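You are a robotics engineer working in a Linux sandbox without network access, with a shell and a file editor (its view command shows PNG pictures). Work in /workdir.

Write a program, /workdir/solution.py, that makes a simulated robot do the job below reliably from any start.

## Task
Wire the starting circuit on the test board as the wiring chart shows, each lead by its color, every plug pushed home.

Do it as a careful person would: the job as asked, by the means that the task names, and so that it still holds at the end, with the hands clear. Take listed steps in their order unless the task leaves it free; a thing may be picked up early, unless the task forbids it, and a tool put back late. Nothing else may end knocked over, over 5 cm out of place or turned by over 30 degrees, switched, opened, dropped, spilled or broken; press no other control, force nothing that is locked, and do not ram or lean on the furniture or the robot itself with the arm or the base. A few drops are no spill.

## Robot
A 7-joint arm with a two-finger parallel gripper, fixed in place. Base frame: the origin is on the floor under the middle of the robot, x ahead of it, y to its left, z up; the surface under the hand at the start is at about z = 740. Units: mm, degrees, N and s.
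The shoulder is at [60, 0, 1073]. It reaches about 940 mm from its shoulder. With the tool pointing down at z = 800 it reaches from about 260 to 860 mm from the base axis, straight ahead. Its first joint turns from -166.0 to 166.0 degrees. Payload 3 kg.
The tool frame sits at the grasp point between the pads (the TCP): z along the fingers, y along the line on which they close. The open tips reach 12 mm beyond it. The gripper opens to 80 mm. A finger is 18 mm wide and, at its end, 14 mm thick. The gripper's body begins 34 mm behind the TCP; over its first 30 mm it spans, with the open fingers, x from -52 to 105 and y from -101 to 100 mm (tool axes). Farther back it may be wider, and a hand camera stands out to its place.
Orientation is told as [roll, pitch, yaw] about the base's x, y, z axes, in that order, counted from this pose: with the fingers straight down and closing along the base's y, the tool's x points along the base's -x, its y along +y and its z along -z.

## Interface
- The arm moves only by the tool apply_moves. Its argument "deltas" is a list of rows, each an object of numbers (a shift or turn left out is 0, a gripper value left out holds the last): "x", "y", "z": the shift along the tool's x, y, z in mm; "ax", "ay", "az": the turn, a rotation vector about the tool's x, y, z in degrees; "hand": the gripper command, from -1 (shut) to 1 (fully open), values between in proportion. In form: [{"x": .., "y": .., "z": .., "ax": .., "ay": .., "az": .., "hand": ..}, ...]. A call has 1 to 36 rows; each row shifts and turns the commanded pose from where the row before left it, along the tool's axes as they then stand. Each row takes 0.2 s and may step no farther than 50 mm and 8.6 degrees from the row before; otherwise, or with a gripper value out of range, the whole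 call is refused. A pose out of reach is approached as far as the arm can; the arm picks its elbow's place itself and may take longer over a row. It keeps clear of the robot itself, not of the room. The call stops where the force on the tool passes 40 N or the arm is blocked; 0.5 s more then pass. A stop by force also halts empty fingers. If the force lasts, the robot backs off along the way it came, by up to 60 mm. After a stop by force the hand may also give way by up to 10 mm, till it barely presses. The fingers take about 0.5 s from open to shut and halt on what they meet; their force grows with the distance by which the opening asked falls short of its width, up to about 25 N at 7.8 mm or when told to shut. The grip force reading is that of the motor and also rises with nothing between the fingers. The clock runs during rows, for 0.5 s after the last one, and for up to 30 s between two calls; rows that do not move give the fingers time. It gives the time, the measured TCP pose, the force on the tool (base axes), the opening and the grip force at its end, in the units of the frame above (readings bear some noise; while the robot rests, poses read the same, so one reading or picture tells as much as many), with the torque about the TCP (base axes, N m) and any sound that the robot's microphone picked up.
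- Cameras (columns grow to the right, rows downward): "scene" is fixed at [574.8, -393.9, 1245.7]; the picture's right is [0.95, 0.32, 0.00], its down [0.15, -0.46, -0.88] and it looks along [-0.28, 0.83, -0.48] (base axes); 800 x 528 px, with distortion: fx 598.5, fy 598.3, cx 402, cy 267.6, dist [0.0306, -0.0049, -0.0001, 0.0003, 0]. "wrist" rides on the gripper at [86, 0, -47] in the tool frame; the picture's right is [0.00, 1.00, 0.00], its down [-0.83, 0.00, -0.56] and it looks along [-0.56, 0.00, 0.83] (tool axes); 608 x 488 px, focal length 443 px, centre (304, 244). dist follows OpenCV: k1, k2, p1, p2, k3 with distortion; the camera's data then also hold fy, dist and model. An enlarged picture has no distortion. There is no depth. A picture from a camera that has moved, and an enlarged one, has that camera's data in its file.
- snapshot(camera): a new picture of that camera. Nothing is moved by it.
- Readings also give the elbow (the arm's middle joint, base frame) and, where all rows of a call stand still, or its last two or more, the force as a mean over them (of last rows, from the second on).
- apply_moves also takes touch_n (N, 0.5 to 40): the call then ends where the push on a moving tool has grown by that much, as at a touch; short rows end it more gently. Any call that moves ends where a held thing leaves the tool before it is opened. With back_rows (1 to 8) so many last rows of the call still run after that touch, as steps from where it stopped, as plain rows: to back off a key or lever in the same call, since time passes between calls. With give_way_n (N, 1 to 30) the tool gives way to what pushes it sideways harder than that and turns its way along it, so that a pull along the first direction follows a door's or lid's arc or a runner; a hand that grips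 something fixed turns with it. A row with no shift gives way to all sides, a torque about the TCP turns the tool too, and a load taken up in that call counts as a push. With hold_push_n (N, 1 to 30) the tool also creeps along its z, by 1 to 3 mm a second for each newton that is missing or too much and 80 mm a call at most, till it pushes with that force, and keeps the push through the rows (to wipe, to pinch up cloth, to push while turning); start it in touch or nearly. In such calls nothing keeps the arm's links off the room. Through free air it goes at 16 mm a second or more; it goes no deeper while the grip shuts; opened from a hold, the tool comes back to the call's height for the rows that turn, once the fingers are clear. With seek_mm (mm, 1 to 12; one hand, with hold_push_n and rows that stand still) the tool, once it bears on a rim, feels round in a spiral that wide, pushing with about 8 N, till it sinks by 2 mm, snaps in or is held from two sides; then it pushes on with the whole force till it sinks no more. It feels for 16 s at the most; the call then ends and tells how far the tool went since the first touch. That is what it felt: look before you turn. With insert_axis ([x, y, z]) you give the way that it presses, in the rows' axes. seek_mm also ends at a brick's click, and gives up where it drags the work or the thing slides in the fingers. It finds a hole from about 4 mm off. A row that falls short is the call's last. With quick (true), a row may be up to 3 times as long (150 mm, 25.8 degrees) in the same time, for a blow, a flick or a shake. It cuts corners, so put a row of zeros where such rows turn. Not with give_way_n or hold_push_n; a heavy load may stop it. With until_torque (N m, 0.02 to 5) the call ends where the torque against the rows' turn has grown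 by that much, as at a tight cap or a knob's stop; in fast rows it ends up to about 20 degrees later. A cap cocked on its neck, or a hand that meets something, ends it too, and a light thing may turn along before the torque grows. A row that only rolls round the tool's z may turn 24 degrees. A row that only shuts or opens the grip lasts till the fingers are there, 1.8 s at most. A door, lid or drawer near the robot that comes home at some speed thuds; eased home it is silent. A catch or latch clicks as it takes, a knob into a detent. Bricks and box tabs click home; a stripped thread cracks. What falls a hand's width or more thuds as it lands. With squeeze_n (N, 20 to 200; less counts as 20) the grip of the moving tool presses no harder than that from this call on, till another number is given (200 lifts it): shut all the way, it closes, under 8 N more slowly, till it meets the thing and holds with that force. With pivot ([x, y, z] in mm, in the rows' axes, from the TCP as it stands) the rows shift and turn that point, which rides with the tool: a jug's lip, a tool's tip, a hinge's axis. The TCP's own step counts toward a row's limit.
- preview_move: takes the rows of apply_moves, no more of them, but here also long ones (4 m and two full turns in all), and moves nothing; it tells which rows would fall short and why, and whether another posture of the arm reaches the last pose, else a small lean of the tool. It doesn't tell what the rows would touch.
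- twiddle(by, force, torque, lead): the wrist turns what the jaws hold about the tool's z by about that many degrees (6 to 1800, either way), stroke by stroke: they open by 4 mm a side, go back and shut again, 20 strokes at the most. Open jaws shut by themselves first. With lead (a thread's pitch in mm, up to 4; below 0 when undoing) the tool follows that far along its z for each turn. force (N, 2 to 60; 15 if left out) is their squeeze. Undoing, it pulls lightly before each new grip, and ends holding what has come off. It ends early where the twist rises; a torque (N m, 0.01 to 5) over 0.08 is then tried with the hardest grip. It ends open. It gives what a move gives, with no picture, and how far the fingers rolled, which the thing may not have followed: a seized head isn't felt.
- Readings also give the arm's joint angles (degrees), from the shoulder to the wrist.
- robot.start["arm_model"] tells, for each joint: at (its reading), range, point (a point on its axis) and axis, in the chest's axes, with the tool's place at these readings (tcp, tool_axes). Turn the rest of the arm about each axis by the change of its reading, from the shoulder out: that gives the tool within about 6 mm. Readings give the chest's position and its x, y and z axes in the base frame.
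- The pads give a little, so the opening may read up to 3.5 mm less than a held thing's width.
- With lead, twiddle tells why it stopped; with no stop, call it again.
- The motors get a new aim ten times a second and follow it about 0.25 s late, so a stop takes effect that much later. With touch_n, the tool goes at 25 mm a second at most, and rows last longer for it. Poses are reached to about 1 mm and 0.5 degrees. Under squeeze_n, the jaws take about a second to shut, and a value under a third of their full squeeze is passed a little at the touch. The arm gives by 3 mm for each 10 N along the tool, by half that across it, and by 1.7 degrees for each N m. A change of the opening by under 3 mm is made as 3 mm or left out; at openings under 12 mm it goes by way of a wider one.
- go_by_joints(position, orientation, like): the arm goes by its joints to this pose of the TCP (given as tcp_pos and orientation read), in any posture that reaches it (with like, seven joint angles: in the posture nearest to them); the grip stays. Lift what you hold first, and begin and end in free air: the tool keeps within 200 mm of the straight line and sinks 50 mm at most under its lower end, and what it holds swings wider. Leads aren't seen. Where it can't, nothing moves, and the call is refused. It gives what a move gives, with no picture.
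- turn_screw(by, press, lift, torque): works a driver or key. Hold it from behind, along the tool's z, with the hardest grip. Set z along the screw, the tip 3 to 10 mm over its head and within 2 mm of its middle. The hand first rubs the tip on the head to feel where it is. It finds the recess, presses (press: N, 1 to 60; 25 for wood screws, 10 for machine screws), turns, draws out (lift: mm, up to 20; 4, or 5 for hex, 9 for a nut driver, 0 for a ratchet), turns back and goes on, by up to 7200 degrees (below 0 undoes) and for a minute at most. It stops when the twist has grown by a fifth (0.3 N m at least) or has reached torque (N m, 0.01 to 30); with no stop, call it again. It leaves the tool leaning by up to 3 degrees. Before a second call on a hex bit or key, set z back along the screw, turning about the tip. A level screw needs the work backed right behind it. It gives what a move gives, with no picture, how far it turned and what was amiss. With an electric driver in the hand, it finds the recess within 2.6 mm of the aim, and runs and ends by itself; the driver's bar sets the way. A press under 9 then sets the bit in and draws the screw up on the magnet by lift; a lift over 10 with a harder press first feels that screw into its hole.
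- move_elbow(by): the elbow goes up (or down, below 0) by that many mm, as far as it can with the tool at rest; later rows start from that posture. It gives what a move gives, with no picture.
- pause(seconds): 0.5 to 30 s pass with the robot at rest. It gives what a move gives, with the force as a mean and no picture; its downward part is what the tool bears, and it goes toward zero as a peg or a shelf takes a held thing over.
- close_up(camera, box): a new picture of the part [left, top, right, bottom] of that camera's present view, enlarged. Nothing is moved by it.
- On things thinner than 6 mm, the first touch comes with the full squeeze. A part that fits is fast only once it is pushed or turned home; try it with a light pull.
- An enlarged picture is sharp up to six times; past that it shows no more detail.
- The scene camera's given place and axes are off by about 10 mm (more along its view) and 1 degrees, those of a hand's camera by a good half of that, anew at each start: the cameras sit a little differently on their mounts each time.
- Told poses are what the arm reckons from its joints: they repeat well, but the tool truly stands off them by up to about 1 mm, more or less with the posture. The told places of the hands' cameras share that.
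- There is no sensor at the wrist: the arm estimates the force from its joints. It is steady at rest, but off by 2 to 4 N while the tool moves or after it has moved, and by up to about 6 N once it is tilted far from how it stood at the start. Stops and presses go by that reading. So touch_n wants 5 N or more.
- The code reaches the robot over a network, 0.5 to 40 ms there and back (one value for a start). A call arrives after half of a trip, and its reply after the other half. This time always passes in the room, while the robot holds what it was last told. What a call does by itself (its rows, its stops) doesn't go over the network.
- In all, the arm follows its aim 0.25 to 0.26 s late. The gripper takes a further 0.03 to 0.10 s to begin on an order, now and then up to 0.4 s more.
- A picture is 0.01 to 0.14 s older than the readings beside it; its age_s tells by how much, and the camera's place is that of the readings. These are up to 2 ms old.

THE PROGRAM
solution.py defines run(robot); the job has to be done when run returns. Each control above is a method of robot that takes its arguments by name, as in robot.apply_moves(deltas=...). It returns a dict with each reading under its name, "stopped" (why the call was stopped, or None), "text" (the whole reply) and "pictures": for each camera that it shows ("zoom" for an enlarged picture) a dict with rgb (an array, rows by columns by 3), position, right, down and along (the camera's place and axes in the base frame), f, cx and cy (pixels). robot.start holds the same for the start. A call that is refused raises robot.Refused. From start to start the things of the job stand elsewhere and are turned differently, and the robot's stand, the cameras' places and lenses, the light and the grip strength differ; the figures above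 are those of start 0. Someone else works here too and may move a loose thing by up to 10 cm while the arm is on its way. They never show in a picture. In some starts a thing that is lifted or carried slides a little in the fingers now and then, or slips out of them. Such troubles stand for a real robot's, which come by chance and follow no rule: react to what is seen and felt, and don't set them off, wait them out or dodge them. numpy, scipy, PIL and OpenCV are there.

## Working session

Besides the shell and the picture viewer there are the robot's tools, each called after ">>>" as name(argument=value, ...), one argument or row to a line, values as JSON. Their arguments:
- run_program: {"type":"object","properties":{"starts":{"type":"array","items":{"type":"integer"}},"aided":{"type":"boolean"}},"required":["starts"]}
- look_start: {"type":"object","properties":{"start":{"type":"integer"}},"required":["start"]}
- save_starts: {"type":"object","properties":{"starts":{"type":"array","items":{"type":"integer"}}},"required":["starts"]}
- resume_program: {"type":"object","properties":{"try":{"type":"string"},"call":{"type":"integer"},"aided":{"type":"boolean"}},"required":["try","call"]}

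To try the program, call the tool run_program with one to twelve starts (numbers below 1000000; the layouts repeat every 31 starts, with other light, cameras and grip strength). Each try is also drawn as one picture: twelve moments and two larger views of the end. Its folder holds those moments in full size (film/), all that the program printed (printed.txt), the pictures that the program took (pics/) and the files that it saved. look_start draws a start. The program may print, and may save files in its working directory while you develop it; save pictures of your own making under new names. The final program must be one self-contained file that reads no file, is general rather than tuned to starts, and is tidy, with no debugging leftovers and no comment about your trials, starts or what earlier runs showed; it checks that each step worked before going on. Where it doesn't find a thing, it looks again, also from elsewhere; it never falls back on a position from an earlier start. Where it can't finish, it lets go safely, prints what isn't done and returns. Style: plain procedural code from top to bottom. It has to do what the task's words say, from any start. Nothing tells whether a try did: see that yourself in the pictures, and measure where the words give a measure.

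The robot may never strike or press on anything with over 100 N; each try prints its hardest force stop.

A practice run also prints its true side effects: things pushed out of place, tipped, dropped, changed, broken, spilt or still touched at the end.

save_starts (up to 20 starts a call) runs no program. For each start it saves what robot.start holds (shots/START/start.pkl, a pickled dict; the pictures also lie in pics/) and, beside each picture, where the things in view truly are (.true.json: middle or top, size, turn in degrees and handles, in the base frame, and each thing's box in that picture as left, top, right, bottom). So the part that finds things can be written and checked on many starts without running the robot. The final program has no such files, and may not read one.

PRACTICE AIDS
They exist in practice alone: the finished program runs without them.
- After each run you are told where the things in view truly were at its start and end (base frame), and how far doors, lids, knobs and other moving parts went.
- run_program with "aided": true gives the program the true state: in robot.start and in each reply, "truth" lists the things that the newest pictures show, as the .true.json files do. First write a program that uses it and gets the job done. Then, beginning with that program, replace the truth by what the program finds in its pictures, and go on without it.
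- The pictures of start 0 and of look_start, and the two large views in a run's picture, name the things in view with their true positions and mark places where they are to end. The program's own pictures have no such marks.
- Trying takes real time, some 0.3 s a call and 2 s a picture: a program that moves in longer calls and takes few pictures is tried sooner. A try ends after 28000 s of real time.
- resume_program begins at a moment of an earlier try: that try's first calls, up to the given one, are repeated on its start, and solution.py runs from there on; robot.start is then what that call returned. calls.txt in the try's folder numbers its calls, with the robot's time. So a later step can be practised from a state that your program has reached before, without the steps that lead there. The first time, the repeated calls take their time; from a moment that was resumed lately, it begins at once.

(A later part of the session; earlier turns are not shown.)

>>> run_program(
  starts=[116,117,118,119,120,121,122,123,139,141,146,133],
)

```text
start 116: the program ran to its end; ended at 1281 s after 872 calls; force stops 0; side effects: none; picture: runs/069_start116/film.png
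truly, at the start (base frame, mm): red jumper lead middle [251.0, 503.0, 743.0]; red bullet plug middle [142.0, 466.0, 746.0], turned -81.0 degrees; red bullet plug middle [149.0, 423.0, 746.0], turned -81.0 degrees; white jumper lead middle [818.0, 154.0, 743.0]; white bullet plug middle [728.0, 64.0, 746.0], turned -35.0 degrees; white bullet plug middle [764.0, 39.0, 746.0], turned -35.0 degrees; yellow jumper lead middle [339.0, 518.0, 743.0]; yellow bullet plug middle [245.0, 431.0, 746.0], turned -38.0 degrees; yellow bullet plug middle [280.0, 404.0, 746.0], turned -38.0 degrees; green jumper lead middle [143.0, 606.0, 743.0]; green bullet plug middle [54.0, 514.0, 746.0], turned -34.0 degrees; green bullet plug middle [90.0, 490.0, 746.0], turned -34.0 degrees; black jumper lead middle [597.0, 136.0, 743.0]; black bullet plug middle [471.0, 126.0, 746.0], turned -59.0 degrees; black bullet plug middle [494.0, 88.0, 746.0], turned -59.0 degrees
truly, at the end (base frame, mm): red jumper lead middle [358.0, 469.0, 857.0]; red bullet plug middle [424.0, 433.0, 813.0], turned -89.0 degrees; red bullet plug middle [349.0, 381.0, 791.0], turned 155.0 degrees; white jumper lead middle [432.0, 300.0, 803.0]; white bullet plug middle [507.0, 223.0, 791.0], turned 155.0 degrees; white bullet plug middle [378.0, 351.0, 791.0], turned -175.0 degrees; yellow jumper lead middle [434.0, 254.0, 826.0]; yellow bullet plug middle [537.0, 193.0, 791.0], turned -24.0 degrees; yellow bullet plug middle [428.0, 302.0, 791.0], turned -139.0 degrees; green jumper lead middle [492.0, 237.0, 815.0]; green bullet plug middle [458.0, 272.0, 791.0], turned 144.0 degrees; green bullet plug middle [545.0, 312.0, 797.0], turned 81.0 degrees; black jumper lead middle [517.0, 314.0, 831.0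]; black bullet plug middle [454.0, 403.0, 813.0], turned -90.0 degrees; black bullet plug middle [574.0, 283.0, 797.0], turned -11.0 degrees; wiring chart middle [676.0, 456.0, 873.0], turned -47.0 degrees
All five leads are wired and every plug is home.

start 117: the program ran to its end; ended at 1119 s after 745 calls; force stops 0; side effects: none; picture: runs/069_start117/film.png
truly, at the start (base frame, mm): red jumper lead middle [147.0, 574.0, 743.0]; red bullet plug middle [40.0, 504.0, 746.0], turned -47.0 degrees; red bullet plug middle [71.0, 472.0, 746.0], turned -47.0 degrees; white jumper lead middle [612.0, 179.0, 743.0]; white bullet plug middle [529.0, 83.0, 746.0], turned -31.0 degrees; white bullet plug middle [566.0, 60.0, 746.0], turned -31.0 degrees; yellow jumper lead middle [220.0, 471.0, 743.0]; yellow bullet plug middle [158.0, 380.0, 746.0], turned -49.0 degrees; yellow bullet plug middle [187.0, 347.0, 746.0], turned -49.0 degrees; green jumper lead middle [130.0, 653.0, 743.0]; green bullet plug middle [8.0, 616.0, 746.0], turned -63.0 degrees; green bullet plug middle [28.0, 576.0, 746.0], turned -63.0 degrees; black jumper lead middle [509.0, 204.0, 743.0]; black bullet plug middle [389.0, 160.0, 746.0], turned -60.0 degrees; black bullet plug middle [412.0, 122.0, 746.0], turned -60.0 degrees
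truly, at the end (base frame, mm): red jumper lead middle [326.0, 406.0, 872.0]; red bullet plug middle [354.0, 504.0, 813.0], turned -45.0 degrees; red bullet plug middle [278.0, 452.0, 791.0], turned 155.0 degrees; white jumper lead middle [349.0, 329.0, 794.0]; white bullet plug middle [436.0, 293.0, 791.0], turned -24.0 degrees; white bullet plug middle [308.0, 422.0, 791.0], turned -90.0 degrees; yellow jumper lead middle [351.0, 301.0, 843.0]; yellow bullet plug middle [357.0, 373.0, 791.0], turned -50.0 degrees; yellow bullet plug middle [466.0, 264.0, 791.0], turned -25.0 degrees; green jumper lead middle [413.0, 312.0, 809.0]; green bullet plug middle [387.0, 343.0, 791.0], turned -35.0 degrees; green bullet plug middle [474.0, 383.0, 797.0], turned 154.0 degrees; black jumper lead middle [446.0, 388.0, 845.0]; black bullet plug middle [383.0, 474.0, 813.0], turned -30.0 degrees; black bullet plug middle [503.0, 354.0, 797.0], turned -14.0 degrees; wiring chart middle [634.0, 539.0, 873.0], turned -61.0 degrees
All five leads are wired and every plug is home.

start 118: the program ran to its end; ended at 1173 s after 822 calls; force stops 0; side effects: none; picture: runs/069_start118/film.png
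truly, at the start (base frame, mm): red jumper lead middle [207.0, 564.0, 743.0]; red bullet plug middle [106.0, 485.0, 746.0], turned -42.0 degrees; red bullet plug middle [139.0, 455.0, 746.0], turned -42.0 degrees; white jumper lead middle [521.0, 98.0, 743.0]; white bullet plug middle [398.0, 56.0, 746.0], turned -49.0 degrees; white bullet plug middle [426.0, 23.0, 746.0], turned -49.0 degrees; yellow jumper lead middle [222.0, 413.0, 743.0]; yellow bullet plug middle [130.0, 335.0, 746.0], turned -53.0 degrees; yellow bullet plug middle [157.0, 300.0, 746.0], turned -53.0 degrees; green jumper lead middle [83.0, 496.0, 743.0]; green bullet plug middle [73.0, 419.0, 746.0], turned -54.0 degrees; green bullet plug middle [99.0, 383.0, 746.0], turned -54.0 degrees; black jumper lead middle [645.0, 216.0, 743.0]; black bullet plug middle [574.0, 153.0, 746.0], turned -26.0 degrees; black bullet plug middle [614.0, 133.0, 746.0], turned -26.0 degrees
truly, at the end (base frame, mm): red jumper lead middle [341.0, 352.0, 846.0]; red bullet plug middle [278.0, 381.0, 791.0], turned -114.0 degrees; red bullet plug middle [353.0, 433.0, 813.0], turned -45.0 degrees; white jumper lead middle [343.0, 262.0, 802.0]; white bullet plug middle [436.0, 223.0, 791.0], turned -26.0 degrees; white bullet plug middle [307.0, 352.0, 791.0], turned -90.0 degrees; yellow jumper lead middle [386.0, 277.0, 817.0]; yellow bullet plug middle [466.0, 193.0, 791.0], turned -26.0 degrees; yellow bullet plug middle [357.0, 302.0, 791.0], turned -140.0 degrees; green jumper lead middle [378.0, 264.0, 803.0]; green bullet plug middle [387.0, 272.0, 791.0], turned -35.0 degrees; green bullet plug middle [474.0, 313.0, 797.0], turned 154.0 degrees; black jumper lead middle [464.0, 309.0, 851.0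]; black bullet plug middle [383.0, 403.0, 813.0], turned 150.0 degrees; black bullet plug middle [503.0, 283.0, 797.0], turned 149.0 degrees; wiring chart middle [664.0, 456.0, 873.0], turned -60.0 degrees
All five leads are wired and every plug is home.

start 119: the program ran to its end; ended at 977 s after 666 calls; force stops 0; side effects: none; picture: runs/069_start119/film.png
truly, at the start (base frame, mm): red jumper lead middle [166.0, 466.0, 743.0]; red bullet plug middle [70.0, 382.0, 746.0], turned -39.0 degrees; red bullet plug middle [105.0, 355.0, 746.0], turned -39.0 degrees; white jumper lead middle [563.0, 84.0, 743.0]; white bullet plug middle [475.0, -9.0, 746.0], turned -33.0 degrees; white bullet plug middle [512.0, -33.0, 746.0], turned -34.0 degrees; yellow jumper lead middle [227.0, 419.0, 748.0]; yellow bullet plug middle [156.0, 314.0, 746.0], turned -21.0 degrees; yellow bullet plug middle [197.0, 299.0, 746.0], turned -21.0 degrees; green jumper lead middle [26.0, 654.0, 743.0]; green bullet plug middle [-12.0, 532.0, 746.0], turned -7.0 degrees; green bullet plug middle [32.0, 527.0, 746.0], turned -7.0 degrees; black jumper lead middle [578.0, 149.0, 744.0]; black bullet plug middle [459.0, 102.0, 746.0], turned -59.0 degrees; black bullet plug middle [482.0, 65.0, 746.0], turned -59.0 degrees
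truly, at the end (base frame, mm): red jumper lead middle [330.0, 333.0, 833.0]; red bullet plug middle [354.0, 433.0, 813.0], turned -21.0 degrees; red bullet plug middle [278.0, 381.0, 791.0], turned 156.0 degrees; white jumper lead middle [412.0, 323.0, 817.0]; white bullet plug middle [308.0, 351.0, 791.0], turned 0.0 degrees; white bullet plug middle [436.0, 223.0, 791.0], turned -24.0 degrees; yellow jumper lead middle [362.0, 226.0, 798.0]; yellow bullet plug middle [466.0, 193.0, 791.0], turned 22.0 degrees; yellow bullet plug middle [357.0, 302.0, 791.0], turned -139.0 degrees; green jumper lead middle [406.0, 261.0, 805.0]; green bullet plug middle [387.0, 272.0, 791.0], turned -36.0 degrees; green bullet plug middle [474.0, 313.0, 797.0], turned 76.0 degrees; black jumper lead middle [399.0, 321.0, 842.0]; black bullet plug middle [383.0, 403.0, 813.0], turned -94.0 degrees; black bullet plug middle [503.0, 283.0, 797.0], turned 70.0 degrees; wiring chart middle [625.0, 432.0, 873.0], turned -52.0 degrees
All five leads are wired and every plug is home.

start 120: the program ran to its end; ended at 1122 s after 732 calls; force stops 0; side effects: none; picture: runs/069_start120/film.png
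truly, at the start (base frame, mm): red jumper lead middle [185.0, 621.0, 743.0]; red bullet plug middle [74.0, 558.0, 746.0], turned -51.0 degrees; red bullet plug middle [100.0, 525.0, 746.0], turned -50.0 degrees; white jumper lead middle [556.0, 190.0, 743.0]; white bullet plug middle [509.0, 71.0, 746.0], turned -11.0 degrees; white bullet plug middle [552.0, 62.0, 746.0], turned -11.0 degrees; yellow jumper lead middle [220.0, 568.0, 744.0]; yellow bullet plug middle [130.0, 479.0, 746.0], turned -36.0 degrees; yellow bullet plug middle [159.0, 456.0, 746.0], turned -37.0 degrees; green jumper lead middle [150.0, 658.0, 744.0]; green bullet plug middle [21.0, 653.0, 746.0], turned -79.0 degrees; green bullet plug middle [33.0, 612.0, 746.0], turned -75.0 degrees; black jumper lead middle [521.0, 199.0, 745.0]; black bullet plug middle [393.0, 184.0, 746.0], turned -70.0 degrees; black bullet plug middle [408.0, 142.0, 746.0], turned -70.0 degrees
truly, at the end (base frame, mm): red jumper lead middle [271.0, 514.0, 817.0]; red bullet plug middle [354.0, 504.0, 813.0], turned -9.0 degrees; red bullet plug middle [278.0, 452.0, 791.0], turned 64.0 degrees; white jumper lead middle [334.0, 323.0, 799.0]; white bullet plug middle [436.0, 293.0, 791.0], turned -24.0 degrees; white bullet plug middle [308.0, 422.0, 791.0], turned 180.0 degrees; yellow jumper lead middle [412.0, 343.0, 811.0]; yellow bullet plug middle [466.0, 264.0, 791.0], turned -15.0 degrees; yellow bullet plug middle [357.0, 373.0, 791.0], turned -50.0 degrees; green jumper lead middle [422.0, 305.0, 818.0]; green bullet plug middle [474.0, 383.0, 797.0], turned -35.0 degrees; green bullet plug middle [387.0, 343.0, 791.0], turned 145.0 degrees; black jumper lead middle [427.0, 406.0, 815.0]; black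 bullet plug middle [503.0, 354.0, 797.0], turned -130.0 degrees; black bullet plug middle [383.0, 474.0, 813.0], turned 77.0 degrees; wiring chart middle [508.0, 618.0, 873.0], turned -50.0 degrees
All five leads are wired and every plug is home.

start 121: the program ran to its end; ended at 1398 s after 971 calls; force stops 0; side effects: none; picture: runs/069_start121/film.png
truly, at the start (base frame, mm): red jumper lead middle [197.0, 497.0, 743.0]; red bullet plug middle [125.0, 395.0, 746.0], turned -31.0 degrees; red bullet plug middle [163.0, 373.0, 746.0], turned -31.0 degrees; white jumper lead middle [762.0, 227.0, 743.0]; white bullet plug middle [665.0, 145.0, 746.0], turned -40.0 degrees; white bullet plug middle [699.0, 117.0, 746.0], turned -40.0 degrees; yellow jumper lead middle [335.0, 564.0, 743.0]; yellow bullet plug middle [230.0, 492.0, 746.0], turned -45.0 degrees; yellow bullet plug middle [261.0, 460.0, 746.0], turned -45.0 degrees; green jumper lead middle [122.0, 707.0, 743.0]; green bullet plug middle [83.0, 585.0, 746.0], turned -8.0 degrees; green bullet plug middle [127.0, 579.0, 746.0], turned -8.0 degrees; black jumper lead middle [550.0, 159.0, 743.0]; black bullet plug middle [422.0, 172.0, 746.0], turned -73.0 degrees; black bullet plug middle [435.0, 130.0, 746.0], turned -73.0 degrees
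truly, at the end (base frame, mm): red jumper lead middle [357.0, 363.0, 835.0]; red bullet plug middle [389.0, 468.0, 813.0], turned -54.0 degrees; red bullet plug middle [313.0, 416.0, 791.0], turned 155.0 degrees; white jumper lead middle [452.0, 379.0, 817.0]; white bullet plug middle [343.0, 387.0, 791.0], turned 0.0 degrees; white bullet plug middle [472.0, 258.0, 791.0], turned -25.0 degrees; yellow jumper lead middle [497.0, 333.0, 832.0]; yellow bullet plug middle [393.0, 337.0, 791.0], turned -40.0 degrees; yellow bullet plug middle [501.0, 228.0, 791.0], turned -18.0 degrees; green jumper lead middle [411.0, 364.0, 818.0]; green bullet plug middle [509.0, 348.0, 797.0], turned 124.0 degrees; green bullet plug middle [422.0, 308.0, 791.0], turned -35.0 degrees; black jumper lead middle [498.0, 342.0, 843.0]; black bullet plug middle [419.0, 438.0, 813.0], turned 136.0 degrees; black bullet plug middle [539.0, 318.0, 797.0], turned 125.0 degrees; wiring chart middle [570.0, 627.0, 873.0], turned -35.0 degrees
All five leads are wired and every plug is home.

start 122: the program ran to its end; ended at 1356 s after 925 calls; force stops 1, the hardest at 41 N; side effects: none; picture: runs/069_start122/film.png
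truly, at the start (base frame, mm): red jumper lead middle [668.0, 305.0, 743.0]; red bullet plug middle [544.0, 276.0, 746.0], turned -67.0 degrees; red bullet plug middle [561.0, 235.0, 746.0], turned -67.0 degrees; white jumper lead middle [652.0, -409.0, 743.0]; white bullet plug middle [528.0, -382.0, 746.0], turned -92.0 degrees; white bullet plug middle [526.0, -426.0, 746.0], turned -92.0 degrees; yellow jumper lead middle [584.0, 132.0, 743.0]; yellow bullet plug middle [482.0, 147.0, 746.0], turned -120.0 degrees; yellow bullet plug middle [460.0, 109.0, 746.0], turned -120.0 degrees; green jumper lead middle [571.0, 270.0, 747.0]; green bullet plug middle [445.0, 276.0, 746.0], turned -83.0 degrees; green bullet plug middle [451.0, 232.0, 746.0], turned -83.0 degrees; black jumper lead middle [718.0, -338.0, 743.0]; black bullet plug middle [606.0, -277.0, 746.0], turned -108.0 degrees; black bullet plug middle [592.0, -319.0, 746.0], turned -108.0 degrees
truly, at the end (base frame, mm): red jumper lead middle [566.0, 7.0, 872.0]; red bullet plug middle [656.0, 56.0, 813.0], turned -95.0 degrees; red bullet plug middle [566.0, 73.0, 791.0], turned 110.0 degrees; white jumper lead middle [579.0, -49.0, 801.0]; white bullet plug middle [566.0, -151.0, 791.0], turned 20.0 degrees; white bullet plug middle [566.0, 31.0, 791.0], turned 140.0 degrees; yellow jumper lead middle [506.0, -112.0, 827.0]; yellow bullet plug middle [566.0, -39.0, 791.0], turned 85.0 degrees; yellow bullet plug middle [566.0, -193.0, 791.0], turned 50.0 degrees; green jumper lead middle [549.0, -116.0, 811.0]; green bullet plug middle [656.0, -114.0, 797.0], turned -10.0 degrees; green bullet plug middle [566.0, -81.0, 791.0], turned 100.0 degrees; black jumper lead middle [610.0, -76.0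, 866.0]; black bullet plug middle [656.0, -156.0, 797.0], turned -95.0 degrees; black bullet plug middle [656.0, 14.0, 813.0], turned -166.0 degrees; wiring chart middle [918.0, -40.0, 873.0], turned -83.0 degrees
All five leads are wired and every plug is home.

start 123: the program ran to its end; ended at 997 s after 671 calls; force stops 0; side effects: none; picture: runs/069_start123/film.png
truly, at the start (base frame, mm): red jumper lead middle [577.0, -217.0, 743.0]; red bullet plug middle [555.0, -94.0, 746.0], turned -164.0 degrees; red bullet plug middle [513.0, -105.0, 746.0], turned -164.0 degrees; white jumper lead middle [125.0, -621.0, 743.0]; white bullet plug middle [54.0, -515.0, 746.0], turned -136.0 degrees; white bullet plug middle [22.0, -545.0, 746.0], turned -136.0 degrees; yellow jumper lead middle [497.0, -160.0, 743.0]; yellow bullet plug middle [414.0, -62.0, 746.0], turned -130.0 degrees; yellow bullet plug middle [386.0, -96.0, 746.0], turned -130.0 degrees; green jumper lead middle [606.0, -6.0, 743.0]; green bullet plug middle [536.0, 100.0, 746.0], turned -137.0 degrees; green bullet plug middle [504.0, 70.0, 746.0], turned -137.0 degrees; black jumper lead middle [160.0, -473.0, 743.0]; black bullet plug middle [68.0, -382.0, 746.0], turned -121.0 degrees; black bullet plug middle [46.0, -420.0, 746.0], turned -121.0 degrees; wiring chart middle [534.0, -523.0, 873.0], turned -128.0 degrees
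truly, at the end (base frame, mm): red jumper lead middle [343.0, -249.0, 891.0]; red bullet plug middle [433.0, -283.0, 813.0], turned -145.0 degrees; red bullet plug middle [381.0, -207.0, 791.0], turned 64.0 degrees; white jumper lead middle [282.0, -280.0, 811.0]; white bullet plug middle [223.0, -366.0, 791.0], turned -114.0 degrees; white bullet plug middle [352.0, -237.0, 791.0], turned 180.0 degrees; yellow jumper lead middle [232.0, -291.0, 817.0]; yellow bullet plug middle [193.0, -395.0, 791.0], turned -110.0 degrees; yellow bullet plug middle [302.0, -286.0, 791.0], turned 40.0 degrees; green jumper lead middle [235.0, -341.0, 812.0]; green bullet plug middle [272.0, -316.0, 791.0], turned -35.0 degrees; green bullet plug middle [313.0, -403.0, 797.0], turned 60.0 degrees; black jumper lead middle [301.0, -334.0, 848.0]; black bullet plug middle [403.0, -313.0, 813.0], turned -30.0 degrees; black bullet plug middle [283.0, -433.0, 797.0], turned 35.0 degrees; wiring chart middle [534.0, -523.0, 873.0], turned -128.0 degrees
All five leads are wired and every plug is home.

start 139: the program ran to its end; ended at 1390 s after 962 calls; force stops 3, the hardest at 44 N; side effects: none; picture: runs/069_start139/film.png
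truly, at the start (base frame, mm): red jumper lead middle [434.0, 433.0, 743.0]; red bullet plug middle [318.0, 423.0, 746.0], turned -69.0 degrees; red bullet plug middle [309.0, 378.0, 746.0], turned -73.0 degrees; white jumper lead middle [594.0, -363.0, 743.0]; white bullet plug middle [497.0, -280.0, 746.0], turned -121.0 degrees; white bullet plug middle [474.0, -318.0, 746.0], turned -121.0 degrees; yellow jumper lead middle [504.0, 288.0, 743.0]; yellow bullet plug middle [398.0, 337.0, 746.0], turned -122.0 degrees; yellow bullet plug middle [374.0, 300.0, 746.0], turned -122.0 degrees; green jumper lead middle [494.0, 500.0, 743.0]; green bullet plug middle [356.0, 502.0, 746.0], turned -84.0 degrees; green bullet plug middle [387.0, 478.0, 746.0], turned -100.0 degrees; black jumper lead middle [433.0, -228.0, 743.0]; black bullet plug middle [328.0, -164.0, 746.0], turned -120.0 degrees; black bullet plug middle [306.0, -202.0, 746.0], turned -120.0 degrees; wiring chart middle [755.0, -39.0, 873.0], turned -85.0 degrees
truly, at the end (base frame, mm): red jumper lead middle [440.0, 247.0, 913.0]; red bullet plug middle [506.0, 206.0, 813.0], turned -85.0 degrees; red bullet plug middle [416.0, 223.0, 791.0], turned 20.0 degrees; white jumper lead middle [375.0, 95.0, 814.0]; white bullet plug middle [416.0, 181.0, 791.0], turned -41.0 degrees; white bullet plug middle [416.0, -1.0, 791.0], turned 120.0 degrees; yellow jumper lead middle [447.0, 78.0, 829.0]; yellow bullet plug middle [416.0, 111.0, 791.0], turned -96.0 degrees; yellow bullet plug middle [416.0, -43.0, 791.0], turned -29.0 degrees; green jumper lead middle [432.0, 119.0, 821.0]; green bullet plug middle [506.0, 36.0, 797.0], turned 75.0 degrees; green bullet plug middle [416.0, 69.0, 791.0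], turned -81.0 degrees; black jumper lead middle [465.0, 89.0, 830.0]; black bullet plug middle [506.0, -6.0, 797.0], turned 79.0 degrees; black bullet plug middle [506.0, 164.0, 812.0], turned -75.0 degrees; wiring chart middle [755.0, -39.0, 873.0], turned -85.0 degrees
All five leads are wired and every plug is home.

start 141: the program ran to its end; ended at 1179 s after 839 calls; force stops 0; side effects: none; picture: runs/069_start141/film.png
truly, at the start (base frame, mm): red jumper lead middle [446.0, -140.0, 743.0]; red bullet plug middle [379.0, -31.0, 746.0], turned -138.0 degrees; red bullet plug middle [346.0, -61.0, 746.0], turned -138.0 degrees; white jumper lead middle [69.0, -638.0, 743.0]; white bullet plug middle [9.0, -525.0, 746.0], turned -142.0 degrees; white bullet plug middle [-25.0, -552.0, 746.0], turned -142.0 degrees; yellow jumper lead middle [562.0, -255.0, 743.0]; yellow bullet plug middle [505.0, -141.0, 746.0], turned -144.0 degrees; yellow bullet plug middle [470.0, -167.0, 746.0], turned -144.0 degrees; green jumper lead middle [543.0, -14.0, 743.0]; green bullet plug middle [431.0, 48.0, 746.0], turned -109.0 degrees; green bullet plug middle [417.0, 6.0, 746.0], turned -109.0 degrees; black jumper lead middle [165.0, -472.0, 743.0]; black bullet plug middle [61.0, -394.0, 746.0], turned -106.0 degrees; black bullet plug middle [48.0, -436.0, 746.0], turned -106.0 degrees
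truly, at the end (base frame, mm): red jumper lead middle [331.0, -259.0, 853.0]; red bullet plug middle [433.0, -283.0, 813.0], turned -136.0 degrees; red bullet plug middle [381.0, -207.0, 791.0], turned 65.0 degrees; white jumper lead middle [261.0, -283.0, 813.0]; white bullet plug middle [223.0, -366.0, 791.0], turned -114.0 degrees; white bullet plug middle [351.0, -237.0, 791.0], turned 179.0 degrees; yellow jumper lead middle [231.0, -299.0, 802.0]; yellow bullet plug middle [193.0, -395.0, 791.0], turned -104.0 degrees; yellow bullet plug middle [302.0, -286.0, 791.0], turned 131.0 degrees; green jumper lead middle [234.0, -333.0, 833.0]; green bullet plug middle [272.0, -316.0, 791.0], turned -116.0 degrees; green bullet plug middle [312.0, -403.0, 797.0], turned 35.0 degrees; black jumper lead middle [292.0, -342.0, 843.0]; black bullet plug middle [403.0, -312.0, 813.0], turned -119.0 degrees; black bullet plug middle [283.0, -433.0, 797.0], turned 33.0 degrees; wiring chart middle [476.0, -616.0, 873.0], turned -138.0 degrees
All five leads are wired and every plug is home.

start 146: the program ran to its end; ended at 1606 s after 1275 calls; force stops 1, the hardest at 40 N; side effects: none; picture: runs/069_start146/film.png
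truly, at the start (base frame, mm): red jumper lead middle [113.0, 519.0, 743.0]; red bullet plug middle [27.0, 425.0, 746.0], turned -32.0 degrees; red bullet plug middle [64.0, 401.0, 746.0], turned -32.0 degrees; white jumper lead middle [766.0, 116.0, 743.0]; white bullet plug middle [638.0, 112.0, 746.0], turned -78.0 degrees; white bullet plug middle [647.0, 69.0, 746.0], turned -78.0 degrees; yellow jumper lead middle [264.0, 597.0, 743.0]; yellow bullet plug middle [170.0, 511.0, 746.0], turned -38.0 degrees; green jumper lead middle [85.0, 647.0, 743.0]; green bullet plug middle [-8.0, 559.0, 746.0], turned -37.0 degrees; green bullet plug middle [28.0, 533.0, 746.0], turned -37.0 degrees; black jumper lead middle [546.0, 196.0, 743.0]; black bullet plug middle [460.0, 102.0, 746.0], turned -33.0 degrees; black bullet plug middle [497.0, 79.0, 746.0], turned -33.0 degrees; wiring chart middle [628.0, 543.0, 873.0], turned -36.0 degrees
truly, at the end (base frame, mm): red jumper lead middle [294.0, 367.0, 858.0]; red bullet plug middle [318.0, 468.0, 813.0], turned -55.0 degrees; red bullet plug middle [243.0, 416.0, 791.0], turned 154.0 degrees; white jumper lead middle [388.0, 377.0, 812.0]; white bullet plug middle [272.0, 387.0, 791.0], turned -1.0 degrees; white bullet plug middle [401.0, 258.0, 791.0], turned -22.0 degrees; yellow jumper lead middle [346.0, 246.0, 782.0]; yellow bullet plug middle [322.0, 337.0, 791.0], turned -46.0 degrees; yellow bullet plug middle [432.0, 232.0, 791.0], turned -53.0 degrees; green jumper lead middle [397.0, 267.0, 808.0]; green bullet plug middle [352.0, 307.0, 791.0], turned -34.0 degrees; green bullet plug middle [438.0, 348.0, 797.0], turned 159.0 degrees; black jumper lead middle [367.0, 337.0, 842.0]; black bullet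 plug middle [348.0, 438.0, 813.0], turned 60.0 degrees; black bullet plug middle [468.0, 318.0, 797.0], turned 123.0 degrees; wiring chart middle [628.0, 543.0, 873.0], turned -36.0 degrees
Not done. Empty sockets: none
Plugs that may not be home: KEY S

start 133: the program ran to its end; ended at 1449 s after 1071 calls; force stops 0; side effects: none; picture: runs/069_start133/film.png
truly, at the start (base frame, mm): red jumper lead middle [592.0, 256.0, 744.0]; red bullet plug middle [471.0, 277.0, 746.0], turned -90.0 degrees; red bullet plug middle [461.0, 234.0, 746.0], turned -86.0 degrees; white jumper lead middle [662.0, -354.0, 743.0]; white bullet plug middle [539.0, -390.0, 746.0], turned -64.0 degrees; white bullet plug middle [559.0, -429.0, 746.0], turned -64.0 degrees; yellow jumper lead middle [581.0, 133.0, 743.0]; yellow bullet plug middle [472.0, 173.0, 746.0], turned -120.0 degrees; yellow bullet plug middle [450.0, 135.0, 746.0], turned -120.0 degrees; green jumper lead middle [692.0, 287.0, 743.0]; green bullet plug middle [585.0, 369.0, 746.0], turned -120.0 degrees; green bullet plug middle [589.0, 338.0, 746.0], turned -134.0 degrees; black jumper lead middle [727.0, -267.0, 743.0]; black bullet plug middle [603.0, -293.0, 746.0], turned -68.0 degrees; black bullet plug middle [619.0, -334.0, 746.0], turned -68.0 degrees
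truly, at the end (base frame, mm): red jumper lead middle [565.0, 70.0, 833.0]; red bullet plug middle [566.0, 73.0, 791.0], turned -160.0 degrees; red bullet plug middle [656.0, 56.0, 813.0], turned -70.0 degrees; white jumper lead middle [627.0, -59.0, 828.0]; white bullet plug middle [566.0, 31.0, 791.0], turned -126.0 degrees; white bullet plug middle [566.0, -151.0, 791.0], turned -68.0 degrees; yellow jumper lead middle [551.0, -75.0, 827.0]; yellow bullet plug middle [566.0, -193.0, 791.0], turned 50.0 degrees; yellow bullet plug middle [566.0, -39.0, 791.0], turned -83.0 degrees; green jumper lead middle [580.0, -33.0, 814.0]; green bullet plug middle [656.0, -114.0, 797.0], turned 60.0 degrees; green bullet plug middle [566.0, -81.0, 791.0], turned -81.0 degrees; black jumper lead middle [600.0, -74.0, 850.0]; black bullet plug middle [656.0, 14.0, 813.0], turned 21.0 degrees; black bullet plug middle [656.0, -156.0, 797.0], turned 70.0 degrees; wiring chart middle [909.0, -167.0, 873.0], turned -75.0 degrees
All five leads are wired and every plug is home.
```

```bash
cd /workdir && cp -r src tmp/src_069; python res.py 069; grep -n "^check\|pressed\|from above\|cable side\|hooked\|stuck\|pop\|passed its" runs/069_start146/log.txt | cut -c1-330
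```

```text
116  WA W!+1 W!+1 G!+0 G.......... G!+0 Y? YA Y!+1 Y!+1 R!+0 R.!+0 BA Bjr+noA B!+1 Bs B!+0 C OK
117  W!+1 W.!+1 G.jr+0 G..!+0 YA Y!+1 Y!+1 R..!+1 Rjr+0 BA Bjr+noA B!+0 B!+0 C OK
118  W...!+2 W.!+1 G!+0 Gs?[thud] G!+0 YA Y.!+0 Y!+0 RcA R!+1 R!+1 BA B!+0 Bs B!+0 C(0.5) C OK
119  W!+1 W!+0 G!+1 G!+0 YA Y!+0 Y!+1 R.!+1 R!+1 BA B!+1 B.....!+1 C OK
120  W!+0 W!+0 G!+0 G!+1 Y!+1 Y!+1 RcA R!+1 R!+0 BA Bjr+noA B.!+0 Bs? Bs[F] B!+1 C OK
121  WA W!+0 W!+0 GA G!+0 Gs G.!+0[F][hook] YA Y!+1 Y!+1[F][hook][F][hook][F][hook] R!+0 R!+0 BA B.jr+1 Bh B!+0 C(1.3) C(0.3) C OK
122  WA W[F]m WA W.......!+0 W..!+0 GA G!+0 Gs Gjr+0 YA Yjr+0 Y!+0 R.!+0 Rjr+0 BA Bjr+noA Bjr+0 B.jr+0 C OK
123  W!+1 W!+1 G.!+1 G!+0 Y!+0 Ys Y!+1 R!+0 R.!+0 BA B..!+0 B!+0 C OK
133  W!+0 W....!+0[F][hook][F][hook] GA G..!+1 G.........!+0 YA Y.....!+0 Yjr+0 RcA R.!+0 Rs R.jr+0 BA B..jr+0 B..!+0 C(0.2) Cc(2.1) C OK
139  W!+0 Ws[F] W!+1 GA G..!+0 G!+2 YA Y!+0 Ys Yjr+no Y.!+0 R[F]m R[F]m R[F]m RcA R!+1 R!+1 B!+1 B..!+0 C OK
141  W!+0 W!+0 G.!+0 G!+0 YA Y!+1 Y!+1 R!+0 R!+1 BA B!+0 B!+0 C[F][hook][F][hook][F][hook] Cc(0.7) C OK
146  WA W!+0 W!+0 G!+0 G!+0[F][hook] YA Y!+1 Y.!+0[F][hook][F][hook][F][hook][F][hook] R!+0 R!+0 B!+1 B!+0 C(0.4)(0.9)(2.2) Cc(0.7) Cc(0.7) Cc(1.0) Cc(1.1) Cc[pop][F](0.1) C Not done. Empty sockets: none
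Plugs that may not be home: KEY S
346:hooked [28.1, -84.91, 145.93] -48
347:   scene 6 hooked
513:hooked [-14.28, 45.81, 122.73] 45
514:   scene 10 hooked
517:hooked [-65.77, 30.03, 122.73] 45
518:   scene 11 hooked
521:hooked [-25.07, -83.74, 147.73] -48
522:   scene 12 hooked
526:hooked [-64.93, -80.42, 147.73] -48
527:   scene 13 hooked
886:check 0.01 {'BRAKE IN': '0.77 1.1', 'KEY S': '0.71 0.9', 'SOLENOID COIL': '0.79 -0.0', 'BLADE OUT': '0.87 0.4', 'BRAKE OUT': '0.86 2.2', 'BLADE IN': '0.89 2.2', 'KEY B': '0.85 -0.3', 'BATTERY +': '0.83 -0.2', 'SOLENOID GND': '0.79 0.2', 'BATTERY -': '0.80 -0.2'}
887:from above BRAKE IN [(1, -69, np.float64(15.2)), (1, -159, np.float64(14.9)), (1, 21, np.float64(14.9))]
897:pressed 0.4 11.3
900:from above BRAKE OUT [(1, -54, np.float64(15.2)), (1, -144, np.float64(14.8)), (1, 36, np.float64(14.8))]
910:pressed 0.9 11.3
913:from above BLADE IN [(1, -4, np.float64(15.2)), (1, 86, np.float64(15.2)), (1, -94, np.float64(15.2))]
925:pressed 2.2 12.0
1053:check 0.34 {'BRAKE IN': '0.77 0.1', 'KEY S': '0.72 0.7', 'SOLENOID COIL': '0.79 -0.0', 'BLADE OUT': '0.87 0.0', 'BRAKE OUT': '0.87 2.2', 'BLADE IN': '0.83 0.0', 'KEY B': '0.86 -0.4', 'BATTERY +': '0.85 -0.3', 'SOLENOID GND': '0.78 0.1', 'BATTERY -': '0.80 -0.5'}
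1054:cable side BRAKE OUT 344.91 0.26
1055:from above BRAKE OUT [(4, 167, np.float64(34.0)), (4, -13, np.float64(34.0)), (4, 161, np.float64(33.6))]
1071:pressed 0.7 11.5
1199:check 0.09 {'BRAKE IN': '0.77 0.2', 'KEY S': '0.71 0.9', 'SOLENOID COIL': '0.78 0.1', 'BLADE OUT': '0.87 0.1', 'BRAKE OUT': '0.85 3.5', 'BLADE IN': '0.82 0.2', 'KEY B': '0.84 -0.4', 'BATTERY +': '0.84 -0.2', 'SOLENOID GND': '0.78 -0.0', 'BATTERY -': '0.80 -0.5'}
1200:cable side BRAKE OUT 354.91 0.3
1201:from above BRAKE OUT [(4, -157, np.float64(32.2)), (4, 23, np.float64(32.2)), (4, -163, np.float64(31.0))]
1216:pressed 0.7 15.9
1342:check 0.28 {'BRAKE IN': '0.74 0.3', 'KEY S': '0.72 0.8', 'SOLENOID COIL': '0.79 0.2', 'BLADE OUT': '0.87 0.2', 'BRAKE OUT': '0.86 3.1', 'BLADE IN': '0.82 -0.0', 'KEY B': '0.84 -0.4', 'BATTERY +': '0.84 -0.4', 'SOLENOID GND': '0.76 0.0', 'BATTERY -': '0.80 -0.2'}
1343:cable side BRAKE OUT 294.91 0.33
1344:from above BRAKE OUT [(4, -121, np.float64(29.3)), (4, 59, np.float64(29.3)), (4, -115, np.float64(29.2))]
1359:pressed 1.0 11.5
1486:check 0.34 {'BRAKE IN': '0.76 0.4', 'KEY S': '0.72 0.7', 'SOLENOID COIL': '0.83 0.0', 'BLADE OUT': '0.88 0.0', 'BRAKE OUT': '0.87 2.9', 'BLADE IN': '0.82 0.0', 'KEY B': '0.82 -0.7', 'BATTERY +': '0.86 -0.5', 'SOLENOID GND': '0.79 0.1', 'BATTERY -': '0.78 -0.3'}
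1487:cable side BRAKE OUT 274.91 0.3
1488:from above BRAKE OUT [(4, 65, np.float64(24.2)), (4, -115, np.float64(24.2)), (4, 155, np.float64(23.9))]
1502:pressed 1.1 11.5
1631:check 0.16 {'BRAKE IN': '0.75 0.2', 'KEY S': '0.71 0.8', 'SOLENOID COIL': '0.81 0.0', 'BLADE OUT': '0.86 0.2', 'BRAKE OUT': '0.87 2.5', 'BLADE IN': '0.79 0.4', 'KEY B': '0.82 -0.4', 'BATTERY +': '0.83 -0.3', 'SOLENOID GND': '0.79 -0.0', 'BATTERY -': '0.78 -0.4'}
1632:cable side BRAKE OUT 314.91 0.3
1633:from above BRAKE OUT [(4, 159, np.float64(26.7)), (4, -21, np.float64(26.7)), (4, 165, np.float64(25.5))]
1643:   mv t=1543.9 n=1 [135.8, -41.0, 67.0] sw -94 tilt 0 F [5.8, 1.5, -3.0] w 14.0 [33, 15, -2, 148, 3, 17, 96] pop stopped in row 1: the force on the tool passed its limit at 40 N (the readings are from af
1647:further 0.1        snap                                                                                                                                                                                                           pop   
1648:pressed 0.1 13.8
1774:check -0.16 {'BRAKE IN': '0.77 0.7', 'KEY S': '0.72 1.0', 'SOLENOID COIL': '0.81 0.4', 'BLADE OUT': '0.85 0.6', 'BRAKE OUT': '0.65 -0.3', 'BLADE IN': '0.82 -0.2', 'KEY B': '0.85 -0.2', 'BATTERY +': '0.84 -0.0', 'SOLENOID GND': '0.81 0.5', 'BATTERY -': '0.79 0.0'}
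```

View /workdir/runs/069_start146/film.png

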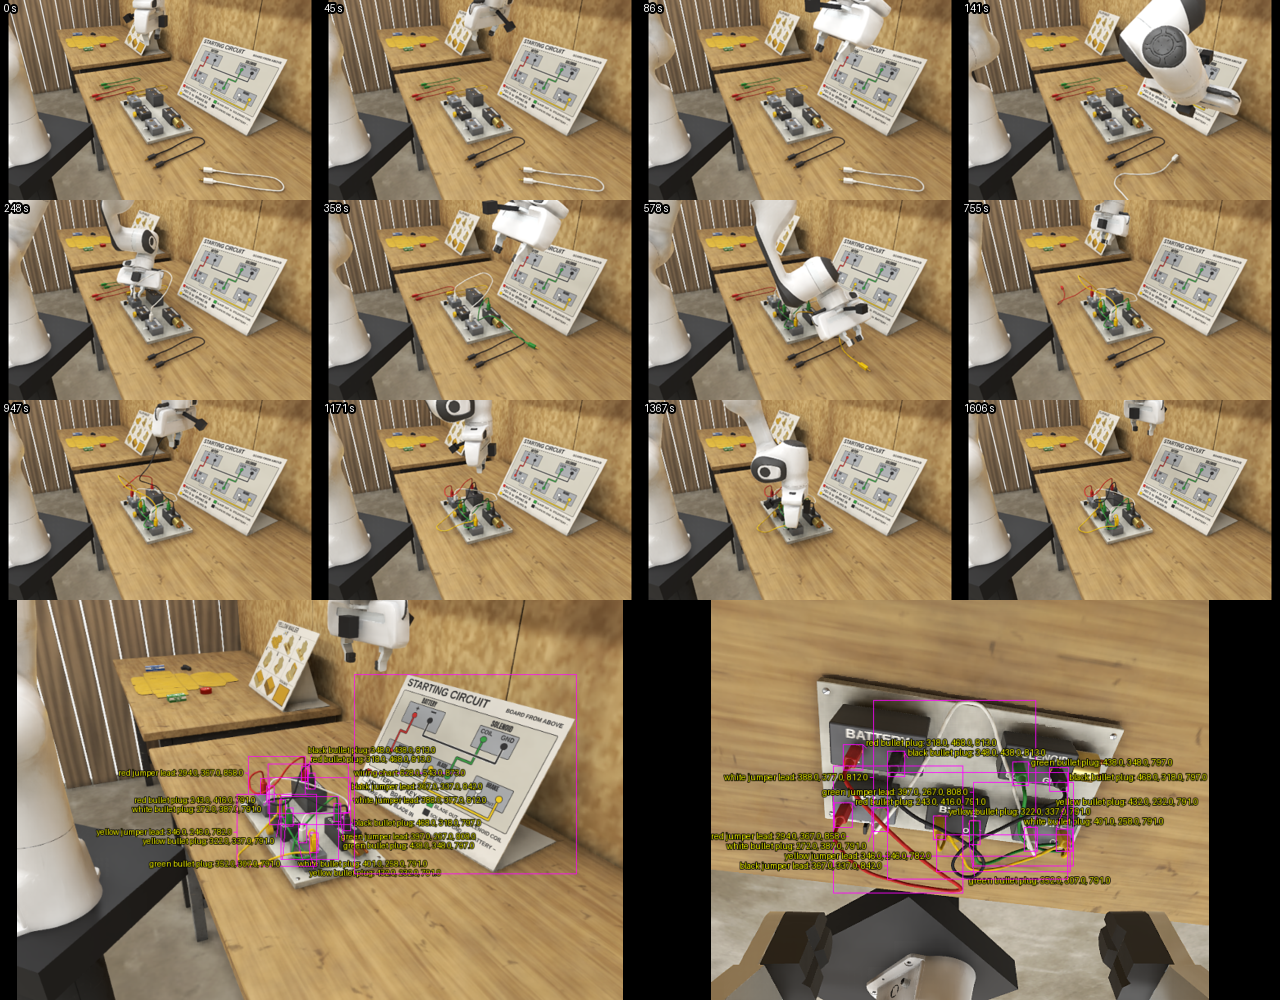

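```bash
cd /workdir && ls src && wc -l src/*.py
```

```text
10_head.py
15_dbg.py
20_geom.py
30_board.py
40_arm.py
45_calib.py
50_plugs.py
55_hold.py
60_plan.py
70_act.py
80_check.py
90_run.py
   61 src/10_head.py
   50 src/15_dbg.py
  107 src/20_geom.py
   49 src/30_board.py
  286 src/40_arm.py
  146 src/45_calib.py
  198 src/50_plugs.py
   52 src/55_hold.py
  234 src/60_plan.py
  433 src/70_act.py
  141 src/80_check.py
   61 src/90_run.py
 1818 total
```

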